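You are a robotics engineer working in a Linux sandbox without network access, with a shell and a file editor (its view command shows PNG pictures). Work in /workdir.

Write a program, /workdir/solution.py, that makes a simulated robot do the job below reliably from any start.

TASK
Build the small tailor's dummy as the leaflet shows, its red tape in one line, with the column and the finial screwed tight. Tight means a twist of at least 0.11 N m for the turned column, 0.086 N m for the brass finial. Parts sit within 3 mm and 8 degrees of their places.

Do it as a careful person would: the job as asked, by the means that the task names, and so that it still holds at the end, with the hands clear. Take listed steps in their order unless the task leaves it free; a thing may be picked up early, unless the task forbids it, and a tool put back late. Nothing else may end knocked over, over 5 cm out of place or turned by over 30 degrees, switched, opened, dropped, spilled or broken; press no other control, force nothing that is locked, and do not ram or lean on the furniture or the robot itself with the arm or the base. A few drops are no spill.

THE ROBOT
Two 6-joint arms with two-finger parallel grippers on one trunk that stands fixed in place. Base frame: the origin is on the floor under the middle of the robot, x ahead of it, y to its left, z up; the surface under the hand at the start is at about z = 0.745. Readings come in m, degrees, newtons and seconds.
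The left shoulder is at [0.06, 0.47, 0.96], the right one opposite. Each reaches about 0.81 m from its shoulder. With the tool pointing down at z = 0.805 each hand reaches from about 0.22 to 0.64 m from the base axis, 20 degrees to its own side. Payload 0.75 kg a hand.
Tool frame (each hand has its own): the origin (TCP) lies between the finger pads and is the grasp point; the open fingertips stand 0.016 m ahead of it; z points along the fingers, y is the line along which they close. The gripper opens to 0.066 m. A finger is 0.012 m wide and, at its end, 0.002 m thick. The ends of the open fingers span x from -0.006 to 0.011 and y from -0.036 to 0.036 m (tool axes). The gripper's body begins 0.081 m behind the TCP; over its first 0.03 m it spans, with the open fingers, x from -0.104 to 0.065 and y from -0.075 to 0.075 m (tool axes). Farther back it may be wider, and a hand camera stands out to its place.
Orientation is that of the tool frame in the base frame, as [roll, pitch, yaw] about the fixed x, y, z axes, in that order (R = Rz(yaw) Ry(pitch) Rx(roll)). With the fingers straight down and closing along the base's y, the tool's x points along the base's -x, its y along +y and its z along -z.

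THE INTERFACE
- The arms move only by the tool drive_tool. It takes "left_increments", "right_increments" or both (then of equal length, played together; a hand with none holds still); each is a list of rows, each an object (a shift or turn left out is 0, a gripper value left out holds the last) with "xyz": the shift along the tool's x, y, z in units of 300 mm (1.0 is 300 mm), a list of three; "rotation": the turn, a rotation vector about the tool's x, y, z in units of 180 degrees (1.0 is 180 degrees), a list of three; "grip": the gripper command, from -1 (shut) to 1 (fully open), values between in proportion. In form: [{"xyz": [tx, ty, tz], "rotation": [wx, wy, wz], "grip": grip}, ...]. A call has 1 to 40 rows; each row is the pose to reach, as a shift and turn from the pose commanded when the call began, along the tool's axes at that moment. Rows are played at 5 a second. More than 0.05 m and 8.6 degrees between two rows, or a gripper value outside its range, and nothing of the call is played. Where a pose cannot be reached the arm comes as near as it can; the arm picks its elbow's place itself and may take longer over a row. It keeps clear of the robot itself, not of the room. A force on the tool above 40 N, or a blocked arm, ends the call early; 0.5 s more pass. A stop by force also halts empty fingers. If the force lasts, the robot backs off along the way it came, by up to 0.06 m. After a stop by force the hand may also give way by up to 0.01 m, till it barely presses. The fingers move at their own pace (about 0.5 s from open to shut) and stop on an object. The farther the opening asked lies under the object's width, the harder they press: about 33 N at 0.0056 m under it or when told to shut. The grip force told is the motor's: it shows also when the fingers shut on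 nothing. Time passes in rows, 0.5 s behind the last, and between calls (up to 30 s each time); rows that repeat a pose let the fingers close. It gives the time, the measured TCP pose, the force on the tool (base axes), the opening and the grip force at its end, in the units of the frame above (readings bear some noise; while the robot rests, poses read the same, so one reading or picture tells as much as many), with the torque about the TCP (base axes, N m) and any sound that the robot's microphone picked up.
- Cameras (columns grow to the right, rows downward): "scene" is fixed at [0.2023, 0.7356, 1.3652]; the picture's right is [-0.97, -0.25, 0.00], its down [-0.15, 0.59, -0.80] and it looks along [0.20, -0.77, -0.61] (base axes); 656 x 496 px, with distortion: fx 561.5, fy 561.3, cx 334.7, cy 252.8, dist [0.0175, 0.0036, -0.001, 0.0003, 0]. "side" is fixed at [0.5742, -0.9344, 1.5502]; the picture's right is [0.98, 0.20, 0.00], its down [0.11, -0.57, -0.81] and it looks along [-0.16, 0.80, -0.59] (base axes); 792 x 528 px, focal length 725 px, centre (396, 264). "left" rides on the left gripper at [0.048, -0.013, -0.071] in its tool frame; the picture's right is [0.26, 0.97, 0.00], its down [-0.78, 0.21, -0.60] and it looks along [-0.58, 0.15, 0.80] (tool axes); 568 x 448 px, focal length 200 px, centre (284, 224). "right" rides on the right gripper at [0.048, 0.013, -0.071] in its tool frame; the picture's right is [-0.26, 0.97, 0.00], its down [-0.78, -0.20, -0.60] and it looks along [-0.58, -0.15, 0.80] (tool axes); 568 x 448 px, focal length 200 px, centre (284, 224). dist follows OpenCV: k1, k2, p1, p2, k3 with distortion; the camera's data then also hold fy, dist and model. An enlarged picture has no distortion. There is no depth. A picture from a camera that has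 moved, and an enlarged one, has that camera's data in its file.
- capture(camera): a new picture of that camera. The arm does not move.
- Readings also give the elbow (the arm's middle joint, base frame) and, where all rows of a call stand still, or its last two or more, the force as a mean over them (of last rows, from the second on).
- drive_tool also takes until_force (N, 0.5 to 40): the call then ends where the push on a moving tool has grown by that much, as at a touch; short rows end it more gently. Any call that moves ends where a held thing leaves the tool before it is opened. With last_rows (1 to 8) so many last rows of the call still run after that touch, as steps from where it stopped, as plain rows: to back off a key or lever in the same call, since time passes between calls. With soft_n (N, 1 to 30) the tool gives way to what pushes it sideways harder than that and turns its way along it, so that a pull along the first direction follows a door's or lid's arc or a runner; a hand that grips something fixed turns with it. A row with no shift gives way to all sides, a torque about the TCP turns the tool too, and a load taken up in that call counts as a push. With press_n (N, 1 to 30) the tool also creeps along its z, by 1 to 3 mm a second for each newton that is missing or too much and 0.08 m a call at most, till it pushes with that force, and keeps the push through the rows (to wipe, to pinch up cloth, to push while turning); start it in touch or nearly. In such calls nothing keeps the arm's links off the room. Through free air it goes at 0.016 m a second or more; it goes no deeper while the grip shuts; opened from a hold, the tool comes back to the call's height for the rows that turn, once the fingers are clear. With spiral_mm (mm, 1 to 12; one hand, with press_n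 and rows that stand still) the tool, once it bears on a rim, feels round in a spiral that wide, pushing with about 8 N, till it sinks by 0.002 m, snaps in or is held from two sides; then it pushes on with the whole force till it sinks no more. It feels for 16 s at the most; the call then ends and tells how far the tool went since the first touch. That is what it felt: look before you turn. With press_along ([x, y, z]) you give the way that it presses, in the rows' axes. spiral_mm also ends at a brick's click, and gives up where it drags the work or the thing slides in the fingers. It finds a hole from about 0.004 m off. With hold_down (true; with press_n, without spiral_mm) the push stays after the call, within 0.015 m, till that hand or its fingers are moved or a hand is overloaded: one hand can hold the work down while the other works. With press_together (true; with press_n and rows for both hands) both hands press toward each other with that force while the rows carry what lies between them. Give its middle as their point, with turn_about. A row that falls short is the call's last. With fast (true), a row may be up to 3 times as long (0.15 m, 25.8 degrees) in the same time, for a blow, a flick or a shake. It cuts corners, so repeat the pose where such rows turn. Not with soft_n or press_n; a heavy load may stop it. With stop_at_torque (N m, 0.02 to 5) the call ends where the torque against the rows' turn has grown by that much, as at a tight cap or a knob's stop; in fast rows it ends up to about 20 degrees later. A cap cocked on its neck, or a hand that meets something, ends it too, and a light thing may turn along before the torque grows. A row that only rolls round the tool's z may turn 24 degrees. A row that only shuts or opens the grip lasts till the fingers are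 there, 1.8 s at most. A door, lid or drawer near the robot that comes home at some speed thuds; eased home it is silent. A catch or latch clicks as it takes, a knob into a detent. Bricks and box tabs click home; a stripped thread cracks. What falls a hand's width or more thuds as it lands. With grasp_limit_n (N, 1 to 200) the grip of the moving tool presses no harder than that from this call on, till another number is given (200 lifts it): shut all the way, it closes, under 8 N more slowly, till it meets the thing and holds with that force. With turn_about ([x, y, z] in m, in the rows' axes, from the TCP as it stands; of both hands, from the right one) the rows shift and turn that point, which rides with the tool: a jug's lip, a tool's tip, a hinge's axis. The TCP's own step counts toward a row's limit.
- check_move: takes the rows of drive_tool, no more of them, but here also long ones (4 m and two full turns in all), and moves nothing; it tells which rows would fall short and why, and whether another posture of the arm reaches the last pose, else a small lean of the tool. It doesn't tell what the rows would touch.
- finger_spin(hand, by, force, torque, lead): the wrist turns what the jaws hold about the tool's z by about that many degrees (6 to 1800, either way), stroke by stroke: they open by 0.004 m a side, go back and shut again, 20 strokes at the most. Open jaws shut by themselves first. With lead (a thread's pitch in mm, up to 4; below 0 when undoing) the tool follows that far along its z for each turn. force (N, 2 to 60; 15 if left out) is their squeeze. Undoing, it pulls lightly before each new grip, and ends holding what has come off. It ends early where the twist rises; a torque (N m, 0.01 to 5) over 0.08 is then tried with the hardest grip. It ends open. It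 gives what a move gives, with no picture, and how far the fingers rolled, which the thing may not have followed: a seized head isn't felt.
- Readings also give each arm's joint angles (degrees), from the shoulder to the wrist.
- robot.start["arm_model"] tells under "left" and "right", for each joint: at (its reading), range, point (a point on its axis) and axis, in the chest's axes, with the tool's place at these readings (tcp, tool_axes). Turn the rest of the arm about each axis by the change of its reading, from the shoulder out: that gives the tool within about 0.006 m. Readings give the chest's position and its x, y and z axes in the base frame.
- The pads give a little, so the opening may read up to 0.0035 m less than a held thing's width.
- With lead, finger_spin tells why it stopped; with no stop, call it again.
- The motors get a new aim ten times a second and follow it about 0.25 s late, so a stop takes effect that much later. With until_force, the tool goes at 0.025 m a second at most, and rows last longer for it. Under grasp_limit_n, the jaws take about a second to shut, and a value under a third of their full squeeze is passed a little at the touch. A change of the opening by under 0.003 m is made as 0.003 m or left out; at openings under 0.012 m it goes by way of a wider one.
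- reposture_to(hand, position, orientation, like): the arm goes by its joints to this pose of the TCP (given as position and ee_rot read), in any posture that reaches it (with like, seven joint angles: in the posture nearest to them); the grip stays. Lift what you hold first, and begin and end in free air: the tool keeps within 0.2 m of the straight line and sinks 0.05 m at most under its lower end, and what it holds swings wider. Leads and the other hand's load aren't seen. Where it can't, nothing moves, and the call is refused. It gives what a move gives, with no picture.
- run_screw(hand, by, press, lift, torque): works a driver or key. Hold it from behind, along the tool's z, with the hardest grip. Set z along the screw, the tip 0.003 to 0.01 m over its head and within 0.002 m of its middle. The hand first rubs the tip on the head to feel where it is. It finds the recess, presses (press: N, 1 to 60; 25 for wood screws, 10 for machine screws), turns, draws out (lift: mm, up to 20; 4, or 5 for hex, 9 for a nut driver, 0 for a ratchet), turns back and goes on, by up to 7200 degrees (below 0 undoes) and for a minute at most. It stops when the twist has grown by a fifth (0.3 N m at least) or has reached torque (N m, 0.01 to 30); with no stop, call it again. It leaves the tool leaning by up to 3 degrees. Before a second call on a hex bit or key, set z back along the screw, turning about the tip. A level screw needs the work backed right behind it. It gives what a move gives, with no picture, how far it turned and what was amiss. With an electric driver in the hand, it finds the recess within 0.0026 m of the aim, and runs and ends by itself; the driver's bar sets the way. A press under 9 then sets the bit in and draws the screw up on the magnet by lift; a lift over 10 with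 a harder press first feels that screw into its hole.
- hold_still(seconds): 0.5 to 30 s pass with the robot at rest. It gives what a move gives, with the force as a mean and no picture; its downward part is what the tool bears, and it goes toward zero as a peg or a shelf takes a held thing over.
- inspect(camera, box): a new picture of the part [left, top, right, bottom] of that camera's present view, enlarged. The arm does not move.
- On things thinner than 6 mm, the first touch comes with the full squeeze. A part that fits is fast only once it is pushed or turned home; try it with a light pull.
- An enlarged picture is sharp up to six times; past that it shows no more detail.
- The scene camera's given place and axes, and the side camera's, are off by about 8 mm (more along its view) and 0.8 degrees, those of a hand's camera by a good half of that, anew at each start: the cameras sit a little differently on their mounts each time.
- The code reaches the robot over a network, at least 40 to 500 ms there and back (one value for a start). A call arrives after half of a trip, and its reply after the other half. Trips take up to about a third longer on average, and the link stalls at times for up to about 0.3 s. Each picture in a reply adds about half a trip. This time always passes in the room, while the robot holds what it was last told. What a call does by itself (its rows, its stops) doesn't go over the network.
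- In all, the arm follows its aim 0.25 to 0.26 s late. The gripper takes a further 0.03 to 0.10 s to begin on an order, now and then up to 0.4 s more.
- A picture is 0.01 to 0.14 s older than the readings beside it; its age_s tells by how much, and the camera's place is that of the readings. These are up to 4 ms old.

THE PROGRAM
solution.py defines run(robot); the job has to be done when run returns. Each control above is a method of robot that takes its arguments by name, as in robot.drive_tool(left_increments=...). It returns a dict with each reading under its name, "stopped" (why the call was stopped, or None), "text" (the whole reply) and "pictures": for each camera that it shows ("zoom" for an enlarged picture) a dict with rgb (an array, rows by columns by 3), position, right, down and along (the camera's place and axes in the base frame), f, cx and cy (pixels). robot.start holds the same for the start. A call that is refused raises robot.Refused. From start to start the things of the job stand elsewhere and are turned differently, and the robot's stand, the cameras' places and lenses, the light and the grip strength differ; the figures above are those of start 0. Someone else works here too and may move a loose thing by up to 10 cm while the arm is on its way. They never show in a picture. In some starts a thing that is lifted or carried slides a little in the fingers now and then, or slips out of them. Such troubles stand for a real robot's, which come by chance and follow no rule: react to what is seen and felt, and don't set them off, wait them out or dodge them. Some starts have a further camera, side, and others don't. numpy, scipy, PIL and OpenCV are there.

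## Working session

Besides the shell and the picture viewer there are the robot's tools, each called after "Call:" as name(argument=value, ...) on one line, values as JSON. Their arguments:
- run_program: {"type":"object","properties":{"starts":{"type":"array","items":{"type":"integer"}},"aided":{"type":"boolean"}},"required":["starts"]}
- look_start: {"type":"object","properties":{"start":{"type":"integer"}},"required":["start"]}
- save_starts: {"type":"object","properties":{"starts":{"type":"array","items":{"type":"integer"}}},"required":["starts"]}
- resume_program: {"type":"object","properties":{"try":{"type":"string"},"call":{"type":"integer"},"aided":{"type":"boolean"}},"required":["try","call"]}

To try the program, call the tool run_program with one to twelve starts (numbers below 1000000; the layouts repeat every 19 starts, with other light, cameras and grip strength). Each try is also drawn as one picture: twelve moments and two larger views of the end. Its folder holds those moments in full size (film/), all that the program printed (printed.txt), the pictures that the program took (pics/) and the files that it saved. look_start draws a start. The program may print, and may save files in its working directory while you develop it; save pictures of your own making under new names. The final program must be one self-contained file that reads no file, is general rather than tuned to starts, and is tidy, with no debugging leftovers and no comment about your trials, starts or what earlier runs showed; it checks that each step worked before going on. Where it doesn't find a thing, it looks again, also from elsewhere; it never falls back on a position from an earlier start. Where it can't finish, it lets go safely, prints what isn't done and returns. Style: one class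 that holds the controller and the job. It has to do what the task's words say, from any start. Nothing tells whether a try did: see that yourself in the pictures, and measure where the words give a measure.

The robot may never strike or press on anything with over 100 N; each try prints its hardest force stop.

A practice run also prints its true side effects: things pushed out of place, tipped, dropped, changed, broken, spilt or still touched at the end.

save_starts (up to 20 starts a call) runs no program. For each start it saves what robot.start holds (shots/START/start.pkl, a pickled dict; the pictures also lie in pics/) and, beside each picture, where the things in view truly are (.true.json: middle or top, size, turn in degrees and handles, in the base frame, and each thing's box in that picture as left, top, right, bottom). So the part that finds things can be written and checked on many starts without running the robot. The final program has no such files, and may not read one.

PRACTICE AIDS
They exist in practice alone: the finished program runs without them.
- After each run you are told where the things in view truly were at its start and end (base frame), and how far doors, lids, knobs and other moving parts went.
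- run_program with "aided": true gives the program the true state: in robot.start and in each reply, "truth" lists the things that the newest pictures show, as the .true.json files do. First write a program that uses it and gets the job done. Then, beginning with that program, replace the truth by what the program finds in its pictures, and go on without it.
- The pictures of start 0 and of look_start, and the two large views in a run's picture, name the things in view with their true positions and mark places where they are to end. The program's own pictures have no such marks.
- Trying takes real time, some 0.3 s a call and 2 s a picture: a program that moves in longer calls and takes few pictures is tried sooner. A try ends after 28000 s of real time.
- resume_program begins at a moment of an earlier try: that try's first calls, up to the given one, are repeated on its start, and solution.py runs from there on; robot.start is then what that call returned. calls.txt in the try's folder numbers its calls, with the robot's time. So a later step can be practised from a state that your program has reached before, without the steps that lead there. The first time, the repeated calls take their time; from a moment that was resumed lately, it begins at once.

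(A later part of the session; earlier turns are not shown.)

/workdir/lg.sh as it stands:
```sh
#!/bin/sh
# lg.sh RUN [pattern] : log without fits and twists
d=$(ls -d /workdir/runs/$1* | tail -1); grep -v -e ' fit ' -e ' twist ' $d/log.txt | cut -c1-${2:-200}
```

View /workdir/v/a.png

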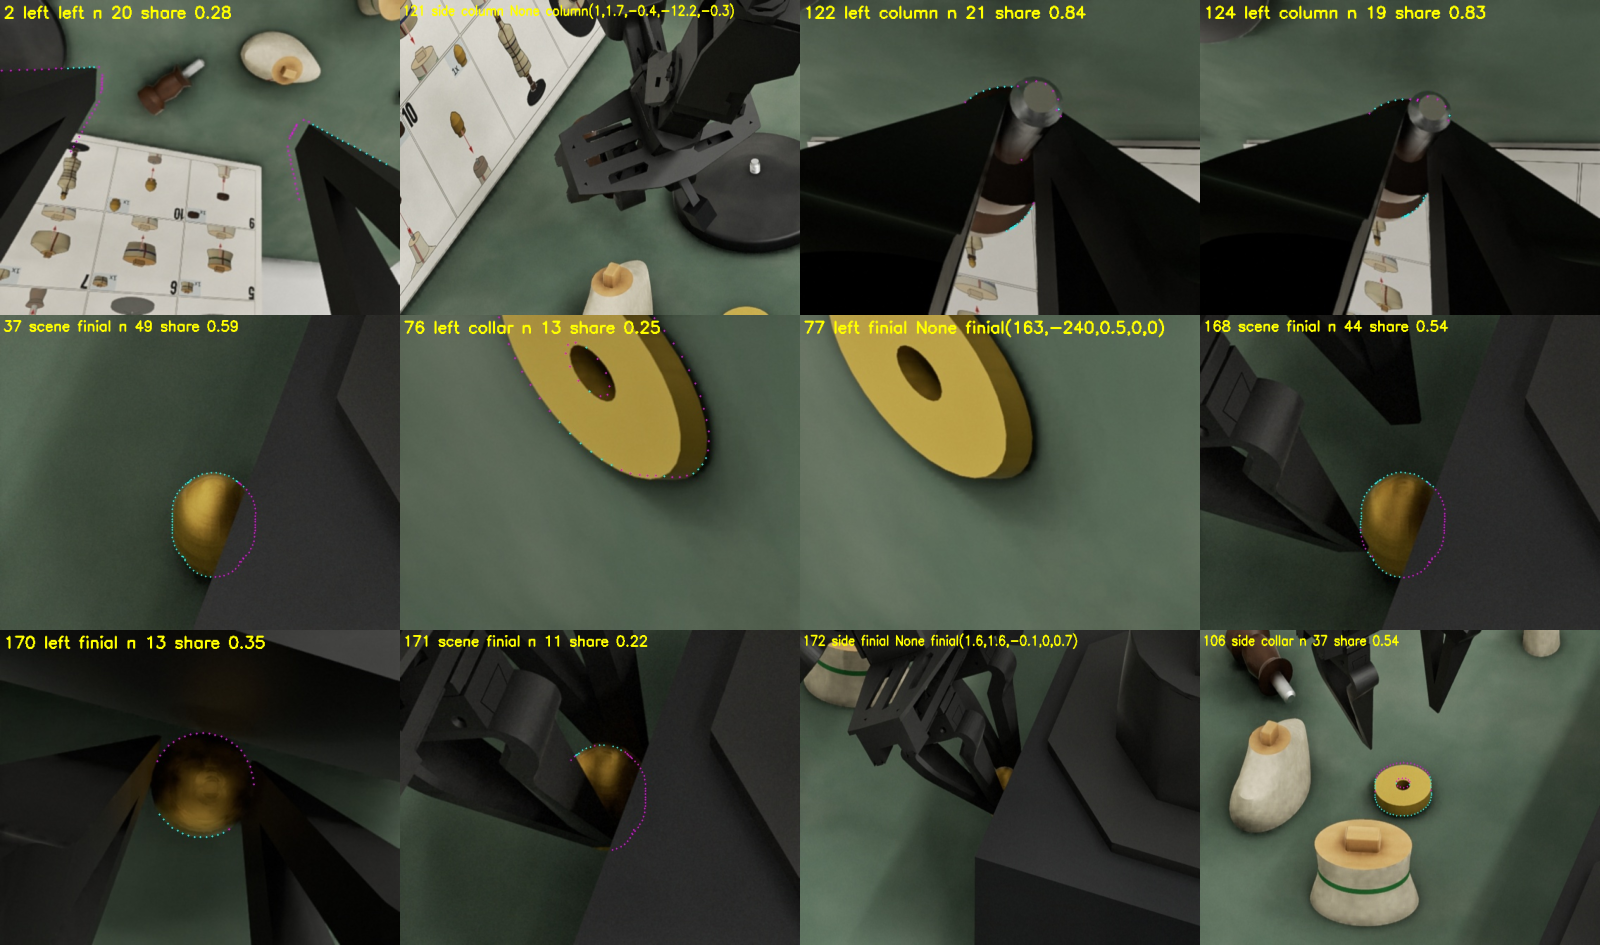

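```bash
cd /workdir; ./lg.sh 030_start13 | awk '/ADD neck/{f=1} f' | head -90
```

```text
[735 t892] ADD neck
[735 t892] misfit neck aside 301.7 above -252.0 lean 0.0 turn 148.4 neck(-2.7,-0.1,0,-0.9,0) neck [0.332, -0.101, 0.764] yaw 39.0 tilt 0 []
[735 t892] take left -15 neck(-2.7,-0.1,0,-0.9,0) neck [0.332, -0.101, 0.764] yaw 39.0 tilt 0
[748 t917] held gap 28.2 neck(-2.9,2.6,0,0.4,-0.9) neck [0.332, -0.103, 0.764] yaw 39.0 tilt 1
[751 t919] check_hold neck(-2.9,2.4,-0.7,0.5,0.1) -> neck(-3,1.5,0.6,0,-0.4) moved (-1.5,-1,0.5,0.1,0.6,-0.6) gap 28.2
[759 t941] watch right True
[767 t941] check_hold neck(-4.2,1.4,0,-0.1,0.2) -> neck(-4.4,1.4,0.1,0.1,0.4) moved (0,-0.3,-0.1,-0.6,0.1,0.2) gap 28.2
[772 t947] check_hold neck(-3.4,1.5,-0.6,0.3,-0.4) -> neck(-3.8,1.3,0.3,0.1,-0.2) moved (0,-0.2,-0.2,-0.1,0,-0.2) gap 28.2
[778 t957] creep left 1 (0,-0.2,3.9) -> (-0.5,0.1,1.3) [1.5, -1.6, 1.0]
[779 t958] creep left 1 (-0.5,0.1,9.3) -> (-0.4,-0,4.8) [0.9, -0.4, 9.1]
[779 t958] misfit neck aside 0.3 above 7.8 lean 0.2 turn 0.1 neck(-3.8,1.2,-1.1,-0.1,0.2) neck [0.317, 0.199, 1.025] yaw -110.0 tilt 0 [[0.9, -0.4, 9.1]]
[780 t966] creep left 18 (-0.4,-0,4.8) -> (0.2,-0.1,1.3) [0.5, -0.3, -2.1]
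[780 t966] misfit neck aside 0.4 above 4.3 lean 0.2 turn 0.0 neck(-4.1,1.1,-0.6,-0.2,0.2) neck [0.318, 0.199, 1.021] yaw -110.0 tilt 0 [[0.5, -0.3, -2.1]]
[780 t966] misfit neck aside 0.4 above 4.3 lean 0.2 turn 0.0 neck(-4.1,1.1,-0.6,-0.2,0.2) neck [0.318, 0.199, 1.021] yaw -110.0 tilt 0 [[0.5, -0.3, -2.1]]
[781 t967] creep left 1 (0.2,-0.1,7.3) -> (-0.9,0.2,2) [-0.1, 0.0, 6.7]
[781 t967] misfit neck aside 0.9 above -1.0 lean 0.1 turn 0.0 neck(-4.3,1.4,-0.9,-0.2,0.1) neck [0.317, 0.199, 1.016] yaw -110.0 tilt 0 [[-0.1, 0.0, 6.7]]
[781 t967] misfit neck aside 0.9 above -1.0 lean 0.1 turn 0.0 neck(-4.3,1.4,-0.9,-0.2,0.1) neck [0.317, 0.199, 1.016] yaw -110.0 tilt 0 [[-0.1, 0.0, 6.7]]
[781 t967] misfit neck aside 0.9 above -1.0 lean 0.1 turn 0.0 neck(-4.3,1.4,-0.9,-0.2,0.1) neck [0.317, 0.199, 1.016] yaw -110.0 tilt 0 [[-0.1, 0.0, 6.7]]
[791 t971] misfit neck aside 0.3 above -0.0 lean 0.1 turn 0.1 neck(-3.9,1.2,0,0,0.1) neck [0.317, 0.199, 1.016] yaw -110.0 tilt 0 []
[791 t971] added neck(-3.6,1.2,0.1,0,0.1) neck [0.317, 0.199, 1.016] yaw -110.0 tilt 0
[792 t971] ADD disc
[792 t971] misfit disc aside 179.0 above -274.1 lean 0.0 turn 0.0 disc(-4,1.9,-0.3,0,0) disc [0.493, 0.163, 0.75] yaw -159.0 tilt 0 []
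[792 t971] take left 0 disc(-4,1.9,-0.3,0,0) disc [0.493, 0.163, 0.75] yaw -159.0 tilt 0
[812 t1007] held gap 29.1 disc(-4,2,-0.3,0,0.1) disc [0.493, 0.163, 0.75] yaw -152.0 tilt 0
[816 t1009] check_hold disc(-3.9,2.3,-0,0,0.5) -> disc(-4.5,1.8,-0.6,0,0.5) moved (-0.8,-0.3,-0,0.3,0.9,0) gap 28.8
[823 t1024] watch right True
[831 t1024] check_hold disc(-4.4,1.7,0.3,0,-0.9) -> disc(-3.6,1.4,-0.2,0,-0.9) moved (0.2,-0.2,-0.5,-0.1,-0.2,-0) gap 28.8
[836 t1029] check_hold disc(-4.4,1.8,-0.6,0,-0.8) -> disc(-4.3,1.7,-0.4,0,-0.8) moved (0.1,0,-0.2,0.1,0,-0) gap 28.8
[839 t1034] creep left 1 (-0.3,0,4.2) -> (-0.2,-0.1,0.3) [0.7, -0.5, 0.7]
[840 t1036] creep left 1 (-0.2,-0.1,8.3) -> (0.1,0.1,-0.1) [1.2, -0.4, 0.9]
[840 t1036] misfit disc aside 0.2 above 8.8 lean 0.3 turn 0.0 disc(-4.6,2,-0.4,0,-0.7) disc [0.318, 0.198, 1.033] yaw -156.0 tilt 1 [[1.2, -0.4, 0.9]]
[840 t1036] misfit disc aside 0.2 above 8.8 lean 0.3 turn 0.0 disc(-4.6,2,-0.4,0,-0.7) disc [0.318, 0.198, 1.033] yaw -156.0 tilt 1 [[1.2, -0.4, 0.9]]
[840 t1036] misfit disc aside 0.2 above 8.8 lean 0.3 turn 0.0 disc(-4.6,2,-0.4,0,-0.7) disc [0.318, 0.198, 1.033] yaw -156.0 tilt 1 [[1.2, -0.4, 0.9]]
[841 t1038] creep left 1 (0.1,0.1,11.9) -> (-0.6,-0.3,2.9) [-0.9, 0.1, 5.0]
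[841 t1038] misfit disc aside 0.7 above -0.1 lean 0.4 turn 0.0 disc(-4.3,1.5,-0.4,0,-0.6) disc [0.317, 0.198, 1.024] yaw -157.0 tilt 1 [[-0.9, 0.1, 5.0]]
[841 t1038] misfit disc aside 0.7 above -0.1 lean 0.4 turn 0.0 disc(-4.3,1.5,-0.4,0,-0.6) disc [0.317, 0.198, 1.024] yaw -157.0 tilt 1 [[-0.9, 0.1, 5.0]]
[841 t1038] misfit disc aside 0.7 above -0.1 lean 0.4 turn 0.0 disc(-4.3,1.5,-0.4,0,-0.6) disc [0.317, 0.198, 1.024] yaw -157.0 tilt 1 [[-0.9, 0.1, 5.0]]
[851 t1042] misfit disc aside 0.7 above -0.0 lean 0.2 turn 0.0 disc(-3.9,1.2,-0.3,0,0.2) disc [0.317, 0.198, 1.024] yaw -157.0 tilt 0 []
[851 t1042] added disc(-3.6,1.8,-0.3,0,0.1) disc [0.317, 0.198, 1.024] yaw -157.0 tilt 0
[852 t1042] ADD finial
[852 t1042] misfit finial aside 318.8 above -283.5 lean 0.0 turn 0.0 finial(-5.9,1.8,0.5,0,0) finial [0.517, 0.448, 0.759] yaw -163.0 tilt 0 []
[852 t1042] take left 0 finial(-5.9,1.8,0.5,0,0) finial [0.517, 0.448, 0.759] yaw -163.0 tilt 0
[868 t1067] held gap 23.1 finial(-6,1.8,-0.5,0,0) finial [0.517, 0.448, 0.76] yaw -163.0 tilt 0
[872 t1069] check_hold finial(-5.6,1.4,0.1,0,0.3) -> finial(-5.5,1.5,0.3,0,0.3) moved (-0,0,-0.2,-0.1,-0.6,0) gap 23.1
[880 t1087] watch right True
[892 t1087] check_hold finial(-4.4,1,1.3,0,0.5) -> finial(-3.6,1.7,-0.1,0,0.5) moved (0.4,0,-1,-0.3,0.6,0) gap 23.1
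[897 t1093] check_hold finial(-3.8,1.5,0.2,0,0.3) -> finial(-3.9,1.8,-0.2,0,0.4) moved (-0,0,0,-0.2,0.1,-0) gap 23.1
[901 t1099] creep left 1 (0.1,0.2,3.7) -> (0.8,-0.5,0.8) [1.2, -0.2, 1.3]
[902 t1101] creep left 1 (0.8,-0.5,6) -> (0.2,-0.9,3.8) [1.9, -1.6, 4.4]
[902 t1101] misfit finial aside 1.2 above 6.0 lean 0.8 turn 0.0 finial(-3.5,1.8,0.1,0,-0.2) finial [0.317, 0.197, 1.049] yaw -83.0 tilt 1 [[1.9, -1.6, 4.4]]
[903 t1108] creep left 18 (0.2,-0.9,3.8) -> (0.4,-0.7,3.6) [-1.7, 2.2, 1.9]
[903 t1108] misfit finial aside 1.0 above 5.9 lean 0.6 turn 0.0 finial(-3.3,1,-0,0,-0.4) finial [0.317, 0.198, 1.049] yaw -83.0 tilt 1 [[-1.7, 2.2, 1.9]]
[904 t1115] creep left 18 (0.4,-0.7,3.6) -> (-0.5,-1.9,3.7) [0.2, 1.2, -1.7]
[904 t1115] misfit finial aside 2.1 above 6.0 lean 0.6 turn 0.0 finial(-4.2,1.8,0.1,0,-0.4) finial [0.317, 0.196, 1.049] yaw -83.0 tilt 1 [[0.2, 1.2, -1.7]]
[907 t1115] misfit finial aside 1.7 above 6.3 lean 0.5 turn 0.0 finial(-4.3,1,0.3,0,-0.5) finial [0.317, 0.197, 1.049] yaw -83.0 tilt 1 [[0.2, 1.2, -1.7]]
[907 t1115] misfit finial aside 1.7 above 6.3 lean 0.5 turn 0.0 finial(-4.3,1,0.3,0,-0.5) finial [0.317, 0.197, 1.049] yaw -83.0 tilt 1 [[0.2, 1.2, -1.7]]
[908 t1118] creep left 1 (0,0,-8.2) -> (0.7,-0.2,2.2) [-1.0, 1.6, -2.5]
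[926 t1118] recover Trouble('the disc is not where it was') look_at_top:1622 < insert:1646 < add:1775 < build:1799
[927 t1126] creep left 1 (0,0,-30) -> (0.6,-0.6,0.1) [-1.6, 1.7, -2.8]
[927 t1126] put finial [0.51 0.45 0.74]
[933 t1132] check_hold finial(-5.3,1.8,-1.7,0,-0.4) -> finial(-5.7,1.1,-0.7,0,-0.7) moved (-1,-0.3,0.5,0.1,0.5,-0.1) gap 22.8
[935 t1135] STOPPED stopped in row 11 (left hand): the force on the tool passed its limit at 42 N (the readings are from after the stop); the commanded pose is now the measured one
[936 t1140] creep left 1 (0,0,-30) -> (0.6,0.2,-0.1) [-0.2, 0.0, -2.2]
[936 t1140] put finial [0.51 0.45 0.74]
[947 t1142] check_hold finial(-4.4,1.1,-13.2,0,-3.3) -> finial(-4,1.3,-13.2,0,-2.4) moved (0,0,-0,0,0,-0) gap 20.1
[949 t1146] STOPPED stopped in row 11 (left hand): the force on the tool passed its limit at 42 N (the readings are from after the stop); the commanded pose is now the measured one
[949 t1149] forget finial(-3.7,1.3,-12.4,0,1.2) withdraw
[986 t1165] found left finial(-5.6,1.3,-0.2,-90.8,-0.4) lying
[987 t1165] ADD finial
[987 t1165] misfit finial aside 331.3 above -271.9 lean 89.6 turn 0.0 finial(-5.6,1.3,-0.2,-90.8,-0.4) finial [0.508, 0.458, 0.757] yaw -79.0 tilt 90 []
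[987 t1165] take left 42 finial(-5.6,1.3,-0.2,-90.8,-0.4) finial [0.508, 0.458, 0.757] yaw -79.0 tilt 90
[1005 t1201] held gap 23.1 finial(-6.7,2.3,-0.1,-90.5,-1.7) finial [0.509, 0.457, 0.757] yaw -79.0 tilt 90
[1009 t1203] check_hold finial(-5.9,2.4,-0.3,-90.5,-1.9) -> finial(-5.8,1.8,-0.7,-90,-2.1) moved (-0,0,-1.5,-0,0.4,-0) gap 23.1
[1009 t1203] put finial [0.51 0.46 0.74]
[1016 t1213] check_hold finial(-6.6,2.1,-1.9,0,-1.6) -> finial(-6.9,2,-2.6,0,0.1) moved (-0.1,-1.2,-0.4,1.6,0.5,-0) gap 23.1
[1018 t1218] creep left 1 (-1.8,0.4,6.8) -> (-0.1,-0,-0.6) [-1.9, 0.1, 0.6]
[1023 t1221] put done finial(-5.4,1.8,0.4,0,0.1) finial [0.515, 0.458, 0.759] yaw 105.0 tilt 0
[1024 t1221] take left 0 finial(-5.4,1.8,0.4,0,0.1) finial [0.515, 0.458, 0.759] yaw 105.0 tilt 0
[1041 t1241] held gap 23.1 finial(-5.4,1.8,-0.6,0,0.1) finial [0.515, 0.458, 0.76] yaw 105.0 tilt 0
[1045 t1243] check_hold finial(-5.5,2.4,0.1,0,0.1) -> finial(-6.1,2,0.2,0,0.4) moved (-0.3,-0.1,-0.3,-0.4,-0.1,-0) gap 23.1
[1053 t1261] watch right True
[1071 t1261] recover Trouble('the disc is not where it was') look_at_top:1622 < insert:1646 < add:1775 < build:1799
[1072 t1269] creep left 1 (0,0,-30) -> (-0.1,-0,-1.4) [-1.8, 2.1, -2.1]
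[1072 t1269] put finial [0.51 0.46 0.74]
[1078 t1276] check_hold finial(-5.8,1.7,0.1,0,0.1) -> finial(-5.8,1.9,-0,0,0.2) moved (-0,0,-0,-0.1,-0,0) gap 23.1
[1080 t1280] creep left 1 (-0.9,0.4,6.2) -> (-0.3,0.1,0.7) [-2.0, -0.1, 2.0]
[1085 t1283] put done finial(-5.5,1.9,0.4,0,0.1) finial [0.515, 0.458, 0.759] yaw 105.0 tilt 0
[1093 t1296] ADD finial
[1093 t1296] misfit finial aside 325.2 above -283.7 lean 0.1 turn 0.0 finial(-5.5,1.9,0.4,0,0.1) finial [0.515, 0.458, 0.759] yaw 105.0 tilt 0 []
[1093 t1296] take left 0 finial(-5.5,1.9,0.4,0,0.1) finial [0.515, 0.458, 0.759] yaw 105.0 tilt 0
```

View /workdir/runs/030_start13/film.png

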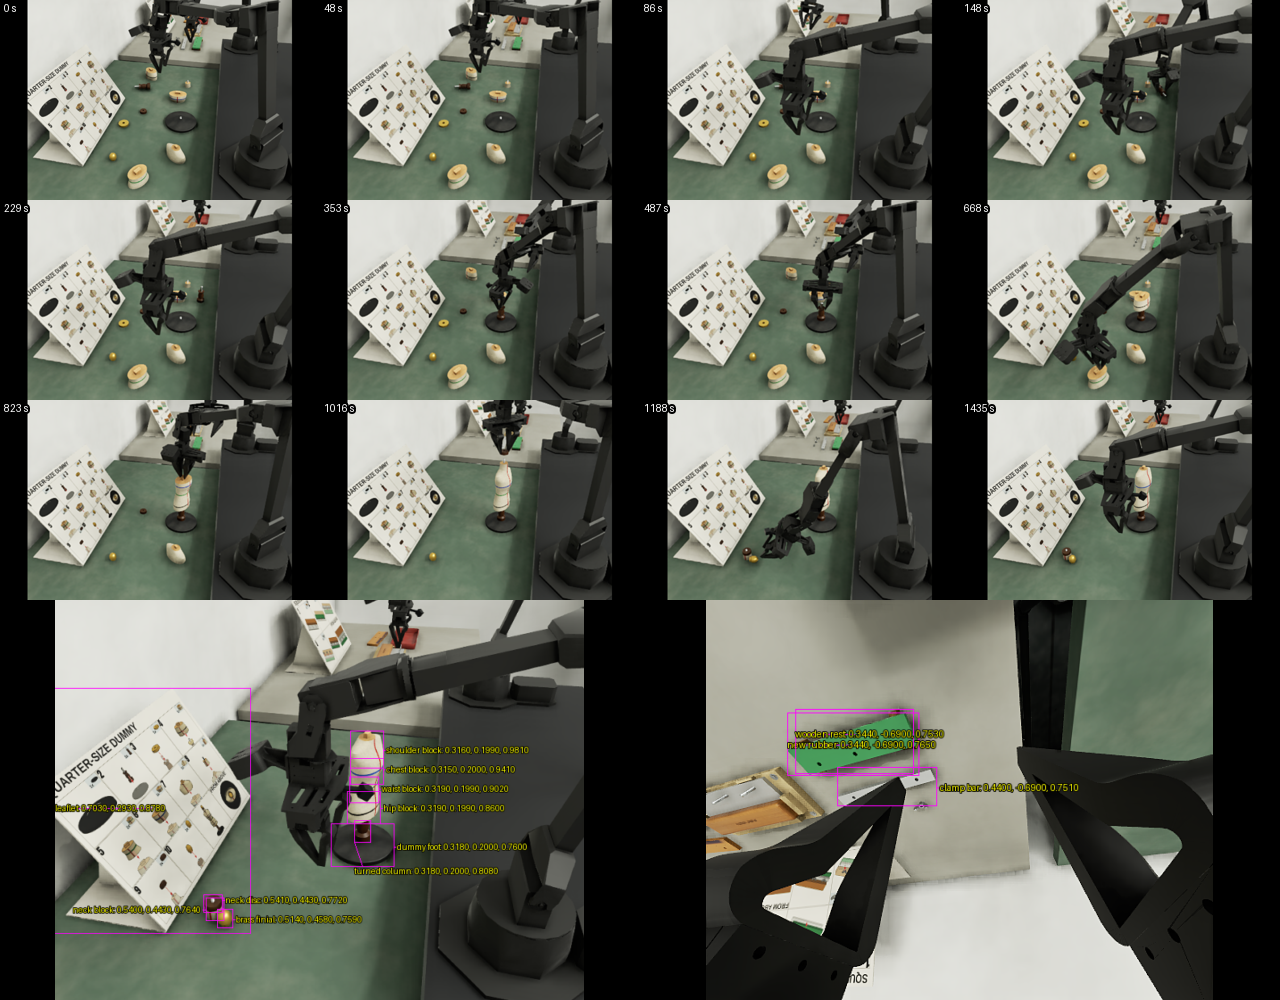

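```bash
cd /workdir; ./lg.sh 030_start11 | awk '/ADD shoulder/{f=1} /ADD neck/{f=0} f' | uniq | head -90; ./lg.sh 030_start14 | sed -n 18,70p
```

```text
[673 t1035] ADD shoulder
[673 t1035] misfit shoulder aside 304.2 above -209.0 lean 0.0 turn 169.4 shoulder(-1.6,-1.6,0.5,-0,0) shoulder [0.478, 0.511, 0.771] yaw 58.0 tilt 0 []
[673 t1035] take left 0 shoulder(-1.6,-1.6,0.5,-0,0) shoulder [0.478, 0.511, 0.771] yaw 58.0 tilt 0
[691 t1076] held gap 7.9 shoulder(-1.6,-1.7,-0.6,-0.1,0) shoulder [0.478, 0.511, 0.772] yaw 58.0 tilt 0
[695 t1078] check_hold shoulder(-2,-1.8,-0.2,-0.1,0.2) -> shoulder(-1.6,-1.6,-0.8,-0,0.3) moved (0.6,0.7,0.4,0.3,-0,0) gap 7.9
[703 t1103] watch right True
[710 t1103] check_hold shoulder(-2.9,-1.3,-0.2,-0.5,-0.7) -> shoulder(-1.9,-0.7,-0.5,-0.2,-0.5) moved (0.1,0.1,-0.3,-0.1,0.1,0.3) gap 7.9
[715 t1112] check_hold shoulder(-2.7,-1.7,-0.5,-0.6,0.5) -> shoulder(-2.6,-0.9,0.1,-0.6,-0.6) moved (0.1,-0,-0.2,0,-0.1,-0) gap 7.9
[718 t1122] creep left 1 (-0,-0.2,3.5) -> (1.3,-0.3,0.2) [0.6, 1.4, 1.0]
[719 t1124] creep left 1 (1.3,-0.3,8.2) -> (2.2,-0.9,6.2) [0.8, -0.3, 13.1]
[719 t1124] misfit shoulder aside 3.7 above 9.2 lean 1.3 turn 0.1 shoulder(-2.5,-2.2,-1.4,-0.5,0.3) shoulder [0.347, 0.238, 0.991] yaw -111.0 tilt 1 [[0.8, -0.3, 13.1]]
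[720 t1131] creep left 18 (2.2,-0.9,6.2) -> (1.8,-1.4,6.2) [-1.8, 1.2, 6.6]
[720 t1131] misfit shoulder aside 3.6 above 9.2 lean 1.3 turn 0.0 shoulder(-2.9,-1.7,-1.4,-0.4,1.3) shoulder [0.347, 0.237, 0.991] yaw -111.0 tilt 0 [[-1.8, 1.2, 6.6]]
[721 t1140] creep left 18 (1.8,-1.4,6.2) -> (1.8,-1.4,6.5) [1.2, -1.0, 1.9]
[721 t1140] misfit shoulder aside 3.6 above 9.5 lean 1.3 turn 0.3 shoulder(-2.9,-1.8,-1.1,0.3,1.3) shoulder [0.347, 0.237, 0.991] yaw -112.0 tilt 0 [[1.2, -1.0, 1.9]]
[722 t1142] creep left 1 (0,0,-8.5) -> (-0.7,0.4,0.5) [0.5, 0.8, -1.8]
[729 t1142] check_hold shoulder(-2.6,-1.4,-1.1,0.3,1.3) -> shoulder(-2.9,-1,-0.2,0.3,-0.3) moved (-0.3,-0.5,0.8,-0.7,0.4,0.1) gap 7.9
[734 t1150] check_hold shoulder(-2.7,-1.6,0.5,-0.1,0.1) -> shoulder(-2,-1.9,0.5,-0.3,0.1) moved (0,-0.2,-0.6,-0,-0.1,-0.1) gap 7.9
[737 t1160] creep left 1 (0.1,-0.2,4) -> (0.8,-0.6,-0.1) [0.5, 0.2, -0.4]
[738 t1162] creep left 1 (0.8,-0.6,7.9) -> (1.6,-1.3,6.4) [-0.1, -0.2, 13.5]
[738 t1162] misfit shoulder aside 3.1 above 9.4 lean 1.0 turn 0.2 shoulder(-3.2,-1.8,-1.1,-0.1,0) shoulder [0.347, 0.237, 0.991] yaw -112.0 tilt 1 [[-0.1, -0.2, 13.5]]
[739 t1170] creep left 18 (1.6,-1.3,6.4) -> (1.5,-1.7,6.5) [-1.3, 0.6, 3.7]
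[739 t1170] misfit shoulder aside 3.4 above 9.5 lean 1.1 turn 0.3 shoulder(-2.4,-1.3,-1,-0.2,1.1) shoulder [0.346, 0.236, 0.991] yaw -112.0 tilt 0 [[-1.3, 0.6, 3.7]]
[740 t1178] creep left 18 (1.5,-1.7,6.5) -> (-0.1,-0.4,6.7) [0.0, 1.2, -1.4]
[740 t1178] misfit shoulder aside 1.1 above 9.7 lean 0.8 turn 0.3 shoulder(-3,-1.8,-0.8,-0.2,0.8) shoulder [0.345, 0.238, 0.991] yaw -112.0 tilt 0 [[0.0, 1.2, -1.4]]
[741 t1180] creep left 1 (0,0,-8.3) -> (-0.2,0.4,1.4) [1.1, -0.1, -1.6]
[748 t1180] check_hold shoulder(-3.1,-1.5,-1.1,-0.1,0) -> shoulder(-2.3,-1.6,-0.2,-0,-0.3) moved (-0.3,-0.2,0.7,-0.5,0.4,0.1) gap 8.3
[753 t1189] check_hold shoulder(-3.1,-1.7,0.3,-0.5,-0.5) -> shoulder(-2.1,-1.1,-0.3,-0.7,0.5) moved (0.2,-0.1,-0.7,0.1,-0.1,-0.1) gap 7.9
[759 t1203] creep left 1 (-0,0,4.1) -> (0.7,-1,1.3) [0.3, -1.1, 1.5]
[760 t1205] creep left 1 (0.7,-1,9.3) -> (2.4,-1.2,6.6) [-1.3, 0.4, 11.9]
[760 t1205] misfit shoulder aside 3.9 above 9.6 lean 1.1 turn 0.0 shoulder(-2.4,-2,-0.9,-0.4,0.1) shoulder [0.347, 0.237, 0.991] yaw -112.0 tilt 1 [[-1.3, 0.4, 11.9]]
[761 t1213] creep left 18 (2.4,-1.2,6.6) -> (1.6,-1.4,6.6) [-0.9, 0.3, 4.5]
[761 t1213] misfit shoulder aside 3.2 above 9.6 lean 1.0 turn 0.0 shoulder(-3.3,-2.3,-0.9,-0.4,0) shoulder [0.347, 0.237, 0.991] yaw -112.0 tilt 1 [[-0.9, 0.3, 4.5]]
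[762 t1221] creep left 18 (1.6,-1.4,6.6) -> (1.6,-1,6.7) [0.0, -0.7, 1.6]
[762 t1221] misfit shoulder aside 3.0 above 9.7 lean 1.0 turn 0.4 shoulder(-3.2,-1.7,-0.8,-0.8,-0) shoulder [0.347, 0.237, 0.991] yaw -112.0 tilt 1 [[0.0, -0.7, 1.6]]
[763 t1223] creep left 1 (0,0,-8.3) -> (-0.1,0.3,0.3) [0.2, -0.6, -1.4]
[763 t1223] recover Trouble('the shoulder does not go on') insert:1663 < add:1775 < build:1799
[764 t1226] creep left 1 (0,0,-30) -> (-0.2,-0,2.4) [0.1, 0.6, -1.8]
[764 t1226] put shoulder [0.47 0.51 0.74]
[770 t1235] check_hold shoulder(-1.6,-1.2,-1.4,-0.1,0.2) -> shoulder(-1.9,-1.7,-0.2,0.1,0.2) moved (-0.3,0.3,0.5,0.3,0.3,0.1) gap 7.9
[772 t1242] creep left 1 (1.5,-0.9,6.5) -> (0.8,-0.3,0.8) [0.4, -0.9, 5.4]
[777 t1247] put done shoulder(-2,-1,0.4,0.1,0.1) shoulder [0.479, 0.51, 0.771] yaw 58.0 tilt 0
[785 t1264] ADD shoulder
[785 t1264] misfit shoulder aside 304.2 above -209.1 lean 0.1 turn 170.4 shoulder(-2,-1,0.4,0.1,0.1) shoulder [0.479, 0.51, 0.771] yaw 58.0 tilt 0 []
[785 t1264] take left 0 shoulder(-2,-1,0.4,0.1,0.1) shoulder [0.479, 0.51, 0.771] yaw 58.0 tilt 0
[797 t1285] held gap 7.9 shoulder(-2,-2.1,-0.6,0.1,0.1) shoulder [0.479, 0.511, 0.772] yaw 58.0 tilt 0
[801 t1287] check_hold shoulder(-2,-2.1,-0,0,0.1) -> shoulder(-2.1,-1.9,-0.8,0.1,0.1) moved (0.7,0.1,0.2,0.1,-0,0.1) gap 7.9
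[809 t1312] watch right True
[816 t1312] check_hold shoulder(-3.3,-1.1,0.4,-0.5,0.1) -> shoulder(-2.2,-0.7,-0.1,-0.2,0.1) moved (0.1,0,-0.4,-0.2,0.1,0.4) gap 7.9
[821 t1321] check_hold shoulder(-2.8,-1,-0.4,0.4,0.4) -> shoulder(-2.3,-1.4,-0.4,0.4,0.4) moved (0.1,0.2,-0.7,-0.1,-0,0.1) gap 7.9
[827 t1335] creep left 1 (0,-0.2,3.7) -> (-0.2,-0.3,0.6) [0.2, 0.5, 0.3]
[828 t1338] creep left 1 (-0.2,-0.3,8.6) -> (0.4,0.2,1.4) [0.0, 0.1, 0.6]
[828 t1338] misfit shoulder aside 0.5 above 4.4 lean 0.0 turn 0.0 shoulder(-2.3,-1.2,-1.1,0.4,0) shoulder [0.344, 0.238, 0.986] yaw -113.0 tilt 0 [[0.0, 0.1, 0.6]]
[829 t1340] creep left 1 (0.4,0.2,7.4) -> (0.4,-0.5,2.1) [1.2, -0.8, 5.8]
[829 t1340] misfit shoulder aside 0.6 above -0.9 lean 0.0 turn 0.1 shoulder(-2.4,-1.8,-1.3,0.4,0) shoulder [0.344, 0.238, 0.981] yaw -113.0 tilt 0 [[1.2, -0.8, 5.8]]
[838 t1344] misfit shoulder aside 0.4 above 0.0 lean 0.1 turn 0.1 shoulder(-2.3,-1.2,-0.5,0.4,0.1) shoulder [0.344, 0.238, 0.981] yaw -113.0 tilt 0 []
[838 t1344] added shoulder(-2.7,-1.4,-0.5,0.4,0.1) shoulder [0.344, 0.238, 0.981] yaw -113.0 tilt 0
[96 t80] survey foot(1.4,4.5,-0.1,0,0) column(1.7,4.4,0.2,0.3,0.4) collar(0.2,4.5,0,0,0.1) waist(0.4,4.5,-0,0.1,0) shoulder(0.5,4.2,0.5,0.7,0) neck(1.2,4.9,0,2.1,0) finial(0.5,5,0.5,0,0) leaflet (-2,1
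[97 t80] take right -42 column(1.7,4.4,0.2,0.3,0.4) column [0.285, 0.03, 0.761] yaw -90.0 tilt 93
[111 t98] held gap 8.5 column(1.5,4.1,-0,31.3,0.2) column [0.285, 0.03, 0.761] yaw -121.0 tilt 93
[115 t100] check_hold column(1.6,3.6,0.5,33.4,0.2) -> column(1.2,3.8,0.3,34.1,0.3) moved (1,-0.2,0,0.2,-0.3,-0) gap 8.5
[115 t100] put column [0.25 0.02 0.74]
[121 t109] check_hold column(2.5,4.6,0.1,0,0.5) -> column(1.3,3.6,0.1,0,0.5) moved (0.3,-0.4,-0.5,-0.1,0.1,-0) gap 8.5
[123 t113] creep right 1 (0,0.4,6.9) -> (0.4,0.2,1.9) [-0.3, -0.8, 3.1]
[128 t117] put done column(1.1,3,0,0,0) column [0.249, 0.017, 0.785] yaw -83.0 tilt 0
[129 t117] take left 0 disc(0.3,3.5,-0.3,0,0) disc [0.393, 0.07, 0.75] yaw 158.0 tilt 0
[146 t151] held gap 28.7 disc(0.3,3.5,-0.3,0,0) disc [0.393, 0.07, 0.75] yaw 158.0 tilt 0
[151 t153] check_hold disc(0.3,3.6,-0.8,0,0.1) -> disc(0.7,4.3,0.6,0,1.6) moved (0.3,0.2,0.5,0.6,1.6,-0) gap 28.7
[151 t153] put disc [0.27 0.22 0.74]
[158 t158] check_hold disc(-0.3,4.2,2.9,0,-0.7) -> disc(-0.6,4,0.3,0,-0.5) moved (-0.1,0,-2.2,0.4,0.7,0.2) gap 28.7
[160 t162] creep left 1 (0.6,0.1,6.3) -> (-0,1.1,2) [-1.5, 1.5, 9.2]
[165 t165] put done disc(-0.1,3.3,-0.3,0,0) disc [0.27, 0.217, 0.75] yaw 153.0 tilt 0
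[166 t165] take right -30 foot(1.2,3.9,-0.1,0,0) foot [0.476, -0.073, 0.76] yaw 65.0 tilt 0
[183 t187] held gap 7.2 foot(1.6,4.5,0.1,0,0) foot [0.476, -0.073, 0.76] yaw 65.0 tilt 0
[184 t187] STOPPED stopped in row 18 (right hand): the arm was blocked; the commanded pose is now the measured one
[184 t191] recover Trouble('the right arm was stopped: stopped in row 18 (right hand): the arm was blocked; the commanded pose is now the measured one') creep:1090 < slide_foot:1577 < place_foot:1569
[190 t201] take right -30 foot(4.4,6,-1.3,0,1.4) foot [0.462, -0.028, 0.76] yaw 66.0 tilt 0
[200 t210] forget foot(46.4,-82,-1.3,0,1.4) confirm
[200 t210] recover Trouble('the foot is not where it was') confirm:1487 < take_hold:1502 < slide_foot:1576
[207 t218] found scene foot(1,3.5,-0.1,0,0) 
[207 t218] take left 0 foot(1,3.5,-0.1,0,0) foot [0.42, 0.06, 0.76] yaw 67.0 tilt 0
[225 t241] held gap 7.2 foot(1,3.6,-0.1,0,0.1) foot [0.42, 0.06, 0.76] yaw 67.0 tilt 0
[226 t244] creep left 1 (74.6,-69.9,-3) -> (1.8,-0.7,-4.5) [5.6, -5.7, -3.3]
[227 t246] creep left 1 (0,0,0) -> (-0.2,0.2,0) [0.4, -0.9, 0.7]
[232 t249] slid foot(-0.4,4.3,-0.1,0,0) foot [0.353, 0.124, 0.76] yaw 56.0 tilt 0
[234 t249] ADD column
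[234 t249] misfit column aside 149.0 above -22.2 lean 0.0 turn 0.0 column(0.9,3.4,-0,0,0) column [0.249, 0.017, 0.785] yaw -83.0 tilt 0 []
[234 t249] take left 0 column(0.9,3.4,-0,0,0) column [0.249, 0.017, 0.785] yaw -83.0 tilt 0
[247 t264] held gap 28.1 column(-0,3.5,-1,0,-1) column [0.25, 0.017, 0.786] yaw -83.0 tilt 1
[251 t265] check_hold column(0.5,3.4,-0.7,0,-1) -> column(0.7,3.9,0.3,0,-0.5) moved (-0.1,-0.2,0.4,0.3,-0.4,0) gap 28.1
[257 t281] watch right True
[265 t281] check_hold column(-0.1,4.5,-0.5,0,0.1) -> column(-0.2,4.8,-0.6,0,0.3) moved (0.2,-0.1,0,-0.1,-0.4,0) gap 28.1
[270 t284] check_hold column(-0.1,4.9,-0.6,0,0) -> column(-0.3,3.9,-0.8,0,0.1) moved (-0.1,-0.1,-0,-0.1,-0,0) gap 28.1
[277 t294] creep left 1 (-0.8,0.6,3.3) -> (0.3,-0.2,0.6) [-0.1, 0.2, 0.0]
[278 t296] creep left 1 (0.3,-0.2,7.2) -> (0.5,-1.5,5.3) [-2.7, 0.6, 4.8]
[278 t296] misfit column aside 1.9 above 7.3 lean 0.3 turn 0.0 column(0.1,3.9,-0.4,0,-0.7) column [0.353, 0.123, 0.815] yaw 56.0 tilt 1 [[-2.7, 0.6, 4.8]]
[279 t303] creep left 18 (0.5,-1.5,5.3) -> (-0,-0.9,2.4) [-0.4, 0.3, -1.1]
[279 t303] misfit column aside 1.1 above 4.4 lean 0.2 turn 0.0 column(-0.5,3.5,-1.3,0,0.2) column [0.353, 0.124, 0.813] yaw 60.0 tilt 0 [[-0.4, 0.3, -1.1]]
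[279 t303] misfit column aside 1.1 above 4.4 lean 0.2 turn 0.0 column(-0.5,3.5,-1.3,0,0.2) column [0.353, 0.124, 0.813] yaw 60.0 tilt 0 [[-0.4, 0.3, -1.1]]
[282 t303] misfit column aside 0.7 above 5.0 lean 0.3 turn 0.0 column(-0.3,3.9,-0.8,0,0.3) column [0.353, 0.124, 0.813] yaw 60.0 tilt 0 [[-0.4, 0.3, -1.1]]
[282 t303] misfit column aside 0.7 above 5.0 lean 0.3 turn 0.0 column(-0.3,3.9,-0.8,0,0.3) column [0.353, 0.124, 0.813] yaw 60.0 tilt 0 [[-0.4, 0.3, -1.1]]
[313 t345] regrip column(0.7,4,-0.5,0,0.1) column [0.352, 0.124, 0.812] yaw 132.0 tilt 0 foot [0.352, 0.124, 0.76] yaw 57.0 tilt 0
[313 t345] misfit column aside 0.4 above 4.2 lean 0.1 turn 0.0 column(0.7,4,-0.5,0,0.1) column [0.352, 0.124, 0.812] yaw 132.0 tilt 0 []
[345 t386] regrip column(-0.2,4,-0.5,0,0.2) column [0.353, 0.124, 0.811] yaw -155.0 tilt 0 foot [0.353, 0.124, 0.76] yaw 57.0 tilt 0
[345 t386] misfit column aside 0.3 above 3.3 lean 0.2 turn 0.0 column(-0.2,4,-0.5,0,0.2) column [0.353, 0.124, 0.811] yaw -155.0 tilt 0 []
[376 t427] regrip column(0.8,4,-0.4,0,0.2) column [0.352, 0.124, 0.81] yaw -83.0 tilt 0 foot [0.352, 0.124, 0.76] yaw 57.0 tilt 0
[376 t427] misfit column aside 0.3 above 2.3 lean 0.2 turn 0.0 column(0.8,4,-0.4,0,0.2) column [0.352, 0.124, 0.81] yaw -83.0 tilt 0 []
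[407 t467] regrip column(0.7,4,-0.4,0,0.2) column [0.352, 0.124, 0.809] yaw -10.0 tilt 0 foot [0.352, 0.124, 0.76] yaw 57.0 tilt 0
[407 t467] misfit column aside 0.3 above 1.4 lean 0.2 turn 0.0 column(0.7,4,-0.4,0,0.2) column [0.352, 0.124, 0.809] yaw -10.0 tilt 0 []
[432 t500] regrip column(0.7,4,-0.4,0,0.2) column [0.352, 0.124, 0.808] yaw 63.0 tilt 0 foot [0.352, 0.124, 0.76] yaw 57.0 tilt 0
```

```bash
cd /workdir; grep -n -A22 '^184 ' runs/030_start14/texts.txt | cut -c1-260 | head -40; grep -n -A14 '^183 ' runs/030_start14/texts.txt | cut -c1-200| head -14;  grep -A14 '^178 ' runs/030_start7/texts.txt | cut -c1-260 | head -14; grep -A10 '^177 ' runs/030_start7/texts.txt | cut -c1-260 | head -10; for r in 029_start3 030_start5 030_start8 030_start11 030_start13 030_start14; do echo $r; grep -e 'creep' -e ADD runs/$r/log.txt | awk '/ADD/{printf "\n%s:",$4; next} {printf " %s%s",($5>1?"S":""),$8}' | cut -c1-220; echo; done
```

```text
1811:184 drive_tool {'right_increments': 32}
1812-t: 191.2
1813-left_position: [0.3321, 0.4911, 0.9821]
1814-left_ee_rot: [180.0, 0.5, -179.7]
1815-left_ft_force: [0.3, -1.0, 0.4]
1816-left_ft_torque: [-0.01, -0.01, 0.03]
1817-left_finger_gap: 0.0467
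1818-left_grip_force: 0.0
1819-left_joint angles: [-4.4, -14.4, 0.0, 120.6, 0.0, 73.4, -4.2]
1820-left_elbow: [0.0431, 0.4691, 1.265]
1821-right_position: [0.46, -0.0201, 0.7825]
1822-right_ee_rot: [-172.8, 28.4, -132.9]
1823-right_ft_force: [-0.8, 1.6, 3.1]
1824-right_ft_torque: [-0.06, 0.03, -0.09]
1825-right_finger_gap: 0.0073
1826-right_grip_force: 33.3
1827-right_joint angles: [51.4, 46.7, 0.0, 76.8, -18.6, 30.0, 20.0]
1828-right_elbow: [0.222, -0.267, 1.1229]
1829-right joints allow a turn about the tool's z of: [150.0, -190.0]
1830-chest position: [-0.0001, -0.0002, 0.96]
1831-chest axes: [[1.0, 0.0001, 0.0001], [-0.0001, 1.0, 0.0], [-0.0001, 0.0, 1.0]]
1832-stops so far: 1
1833-stopped in row 18 (right hand): the arm was blocked; the commanded pose is now the measured one
1788:183 drive_tool {'right_increments': 3, 'grasp_limit_n': 200}
1789-t: 187.0
1790-left_position: [0.3315, 0.4909, 0.9817]
1791-left_ee_rot: [180.0, 0.3, -179.7]
1792-left_ft_force: [-0.8, -0.9, -0.6]
1793-left_mean force: [-0.03, 0.02, -0.6]
1794-left_ft_torque: [0.04, 0.01, 0.02]
1795-left_finger_gap: 0.0467
1796-left_grip_force: 0.1
1797-left_joint angles: [-4.4, -14.4, 0.0, 120.6, 0.0, 73.5, -4.2]
1798-left_elbow: [0.0431, 0.4691, 1.265]
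1799-right_position: [0.4689, -0.0667, 0.782]
1800-right_ee_rot: [-174.9, 28.2, -126.7]
1801-right_ft_force: [1.3, 0.7, 0.1]
178 drive_tool {'left_increments': 24}
t: 177.3
left_position: [0.392, 0.1747, 0.7932]
left_ee_rot: [-177.6, 15.7, 137.6]
left_ft_force: [0.9, -1.5, -2.5]
left_ft_torque: [0.06, 0.0, 0.01]
left_finger_gap: 0.0
left_grip_force: 25.3
left_joint angles: [40.3, 25.9, 0.0, 110.8, 6.3, 27.8, -7.6]
left_elbow: [0.2009, 0.35, 1.2041]
right_position: [0.3315, -0.4922, 0.9812]
right_ee_rot: [-179.9, 0.1, 179.5]
right_ft_force: [-1.4, 0.2, 0.5]
right_ft_torque: [-0.01, 0.0, 0.01]
177 drive_tool {'left_increments': 3, 'grasp_limit_n': 200}
t: 172.0
left_position: [0.4958, 0.0426, 0.7884]
left_ee_rot: [-176.3, 15.2, 136.3]
left_ft_force: [-3.4, 3.0, 0.2]
left_mean force: [-2.44, 2.99, -0.08]
left_ft_torque: [-0.04, -0.05, -0.04]
left_finger_gap: 0.0071
left_grip_force: 31.9
left_joint angles: [43.2, 54.1, 0.0, 56.8, 4.7, 54.1, -3.3]
029_start3
 (0.7,0.7,1.1) (-0.2,0.1,0.8) (-1,-0.3,0.7) (-0.2,-0.3,1.1)
column: (-0.5,0.8,-0) (0.6,-1.2,5.2) S(-0.3,-1,1.1)
collar: (-0,-0.7,0.8) (0.8,-0.5,1) (0.5,-0.6,2.7)
hip: (-0.7,0.4,-0.8) (-0.1,-0.9,0.6) (0.5,-1.3,2.1)
waist: (-0.1,1.3,-0.6) (0.2,-0.5,0.6) (0.4,-0.7,2.2)
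chest: (-0.7,-0.3,-0.4) (-0.8,-0.3,-0.7) (0.3,-1.1,2.8)
shoulder: (-0.1,-0.1,-0.1) (-0.6,0.2,-0.7) (-0.7,0,2.7)
neck: (-0.3,0.2,0.3) (-0,-1.4,5.1) S(-1.3,0.5,-0.6) (0.1,-0,2.7)
disc: (0.8,0.6,-0.8) (1.6,0.1,6.6) S(0.7,0.5,-0.2) (-0.2,0,2.5)
finial: (-0.1,-0.5,-1.5) (-0.4,-0.1,3.6) S(-0.3,-1.3,3.6) S(-1.1,-0.5,3.6)

030_start5
 (0.7,-1.2,1)
column: (0.9,0.5,0.8) (-0,-0,2.1)
collar: (-0,0.3,-0.9) (0,-0,0.6) (0.3,-0.6,3.4)
hip: (1,0.2,-0.2) (0.8,-0.1,-2.1) (0.8,0,1.8)
waist: (0.3,-0.1,1.4) (0.2,-0.4,-0.4) (-0.1,-0.8,2.7)
chest: (0.9,-1,0.3) (0.8,-1.1,6.5) S(-0,0.5,6.3) S(0,-0.1,1.4) (0.7,0,2.7)
shoulder: (-0.1,0.5,-2.3) (-0,0.7,-1.9) (0.1,0.8,2.2)
neck: (0.1,-0.6,-0.2) (0.5,-0.5,5.7) S(-0.2,-0,0.6) (0.1,-0,3)
disc: (0.1,-0.5,-0) (-0.6,0,2.8) (-0.5,0,3)
finial: (0.4,-0.1,1.5) (-0,-0,3.9) S(0.3,-0.9,3.8) S(0.3,-0.8,4)

030_start8
 (1,0.3,4.6)
column: (0,-0.7,-1.4) (-0.1,-0.1,3.4)
collar: (0.1,0.2,0.1) (0.4,0.9,-0) (0.4,0.3,2.9)
hip: (1.2,-0.6,0.6) (0.5,-2.1,5.8) S(-0.4,-1.2,1.4) (0.2,-1.6,2.8)
hip:
hip:
hip:

030_start11
 (14.1,28.9,-4.3) (-4.4,-9.5,-0.2) (1.6,0.3,1.1) (0.1,0.2,1.4)
column: (-0.8,-0.7,-0.4) (-0.6,0.7,2.1)
collar: (-0,0,0.3) (0.5,-0.6,1.3) (0.6,-0.9,3.3)
hip: (0.3,-0.5,-0.3) (1.1,-0.5,5.6) S(0.4,-0.9,1.5) (0.5,-0.8,2.1)
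waist: (-0.5,0.1,-1) (-0.2,-0.2,-0.4) (0.1,-0.2,2.7)
chest: (0.5,-0.2,-0) (1.3,0.3,1.4) (1.5,-0.3,3.3)
shoulder: (1.3,-0.3,0.2) (2.2,-0.9,6.2) S(1.8,-1.4,6.2) S(1.8,-1.4,6.5) (-0.7,0.4,0.5) (0.8,-0.6,-0.1) (1.6,-1.3,6.4) S(1.5,-1.7,6.5) S(-0.1,-0.4,6.7) (-0.2,0.4,1.4) (0.7,-1,1.3) (2.4,-1.2,6.6) S(1.6,-1.4,6.6) S(1.6,-1,6
shoulder: (-0.2,-0.3,0.6) (0.4,0.2,1.4) (0.4,-0.5,2.1)
neck: (-0,0,1.5) (0.2,-0.5,1.6) (0.9,-0.5,2.9)
disc: (0.8,-0.1,0.3) (0.7,-0.3,0.7) (1,-0.4,1.4)
finial: (-0.1,0.7,0.3) (0.3,-0.5,3.1)

030_start13
 (-0.3,0.2,0.8) (0.5,1,0.8) (0.3,0.9,1.8)
column: (1.2,-1,-0.3) (0.2,-0.4,1.7)
collar: (0.2,-0.5,0.9) (-0.1,0.8,-1) (0.4,0.5,3.6)
hip: (0.1,-1.3,-1.3) (0.4,-0.4,0.2) (0.3,-0.6,2.8)
waist: (0.9,0.1,0.6) (2,-0.3,6.8) S(2.8,-1.3,6.7) S(2.5,-1.1,6.7) (-0.5,1,-1.2) (0.3,-0.1,-0.7) (1.1,-0.8,5.7) S(1.2,-0.4,5.5) S(0.3,0.2,1.5) (0.6,-0.7,2.6)
chest: (-0.7,0.2,-0.4) (-0.8,0.7,-0.9) (-0.6,0.4,2.5)
shoulder: (-0.6,0.1,0.2) (-0.2,-0.2,-0.7) (0,-0.4,2.7)
neck: (-0.5,0.1,1.3) (-0.4,-0,4.8) S(0.2,-0.1,1.3) (-0.9,0.2,2)
disc: (-0.2,-0.1,0.3) (0.1,0.1,-0.1) (-0.6,-0.3,2.9)
finial: (0.8,-0.5,0.8) (0.2,-0.9,3.8) S(0.4,-0.7,3.6) S(-0.5,-1.9,3.7) (0.7,-0.2,2.2) (0.6,-0.6,0.1) (0.6,0.2,-0.1)
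finial: (-0.1,-0,-0.6) (-0.1,-0,-1.4) (-0.3,0.1,0.7)
finial: (0.9,0.1,0.4) (0.5,0.2,0.9)
finial: (0.6,-1,-2.3) (-1.5,-0.9,0.7)

030_start14
 (0.4,0.2,1.9) (-0,1.1,2) Sstopped: (1.8,-0.7,-4.5) (-0.2,0.2,0)
column: (0.3,-0.2,0.6) (0.5,-1.5,5.3) S(-0,-0.9,2.4)
collar: (0.3,0.1,0.4) (0.6,-0.2,0.9) (0.7,-0.2,3.3)
hip: (0.3,-0.5,-0) (0.6,-0.6,-0.5) (1,0.7,6.2) S(1.3,0.6,6.2) S(1.3,0.9,6.2) (-0.7,0.1,1.6) (-0.8,1.3,2.3) (-0.3,1.3,5.7) S(0.6,0.5,0.7) (0.5,0.5,2.5)
hip:
hip:
```

```bash
cd /workdir; for r in 029_start3 030_start11; do grep -B3 -A3 -e 'slid ' runs/$r/log.txt | grep -v ' fit ' | cut -c1-170;  grep -A22 'take .* foot' runs/$r/log.txt | grep -e take -e held -e creep -e slid| cut -c1-170; done; grep -l slid runs/*/log.txt runs/*/printed.txt 2>/dev/null; grep -h -i -e slid runs/02*/printed.txt | head -20
```

```text
[132 t191] slid foot(-0.7,-0.9,-0.1,0,0) foot [0.346, 0.237, 0.76] yaw -4.0 tilt 0
[133 t191] take left -30 column(-0.5,-1.3,-0.3,0.3,0) column [0.579, 0.275, 0.761] yaw 71.0 tilt 93
[90 t125] take left 0 foot(-2.5,-0.1,-0.1,0,0) foot [0.449, 0.313, 0.76] yaw -11.0 tilt 0
[105 t145] recover Trouble('the foot is not where it was') confirm:1487 < take_hold:1504 < slide_foot:1576
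[113 t159] take left 0 foot(-3.4,-0.2,-0.1,0,0) foot [0.376, 0.349, 0.76] yaw -11.0 tilt 0
[125 t180] held gap 7.2 foot(-3.3,-0.1,-0.1,0,0.1) foot [0.376, 0.349, 0.76] yaw -11.0 tilt 0
[126 t185] creep left 1 (33.8,133.7,-3) -> (14.1,28.9,-4.3) [3.4, 15.0, 2.7]
[127 t187] creep left 1 (0,0,0) -> (-4.4,-9.5,-0.2) [0.2, -6.1, 0.2]
[132 t191] slid foot(-0.7,-0.9,-0.1,0,0) foot [0.346, 0.237, 0.76] yaw -4.0 tilt 0
[133 t191] take left -30 column(-0.5,-1.3,-0.3,0.3,0) column [0.579, 0.275, 0.761] yaw 71.0 tilt 93
[145 t213] held gap 8.6 column(-1.1,-1.6,-0.6,4.7,-0.4) column [0.58, 0.275, 0.761] yaw 66.0 tilt 94
runs/028_start2/log.txt
runs/030_start11/log.txt
runs/030_start14/log.txt
runs/030_start7/log.txt
runs/030_start11/printed.txt
runs/030_start14/printed.txt
runs/030_start7/printed.txt
```

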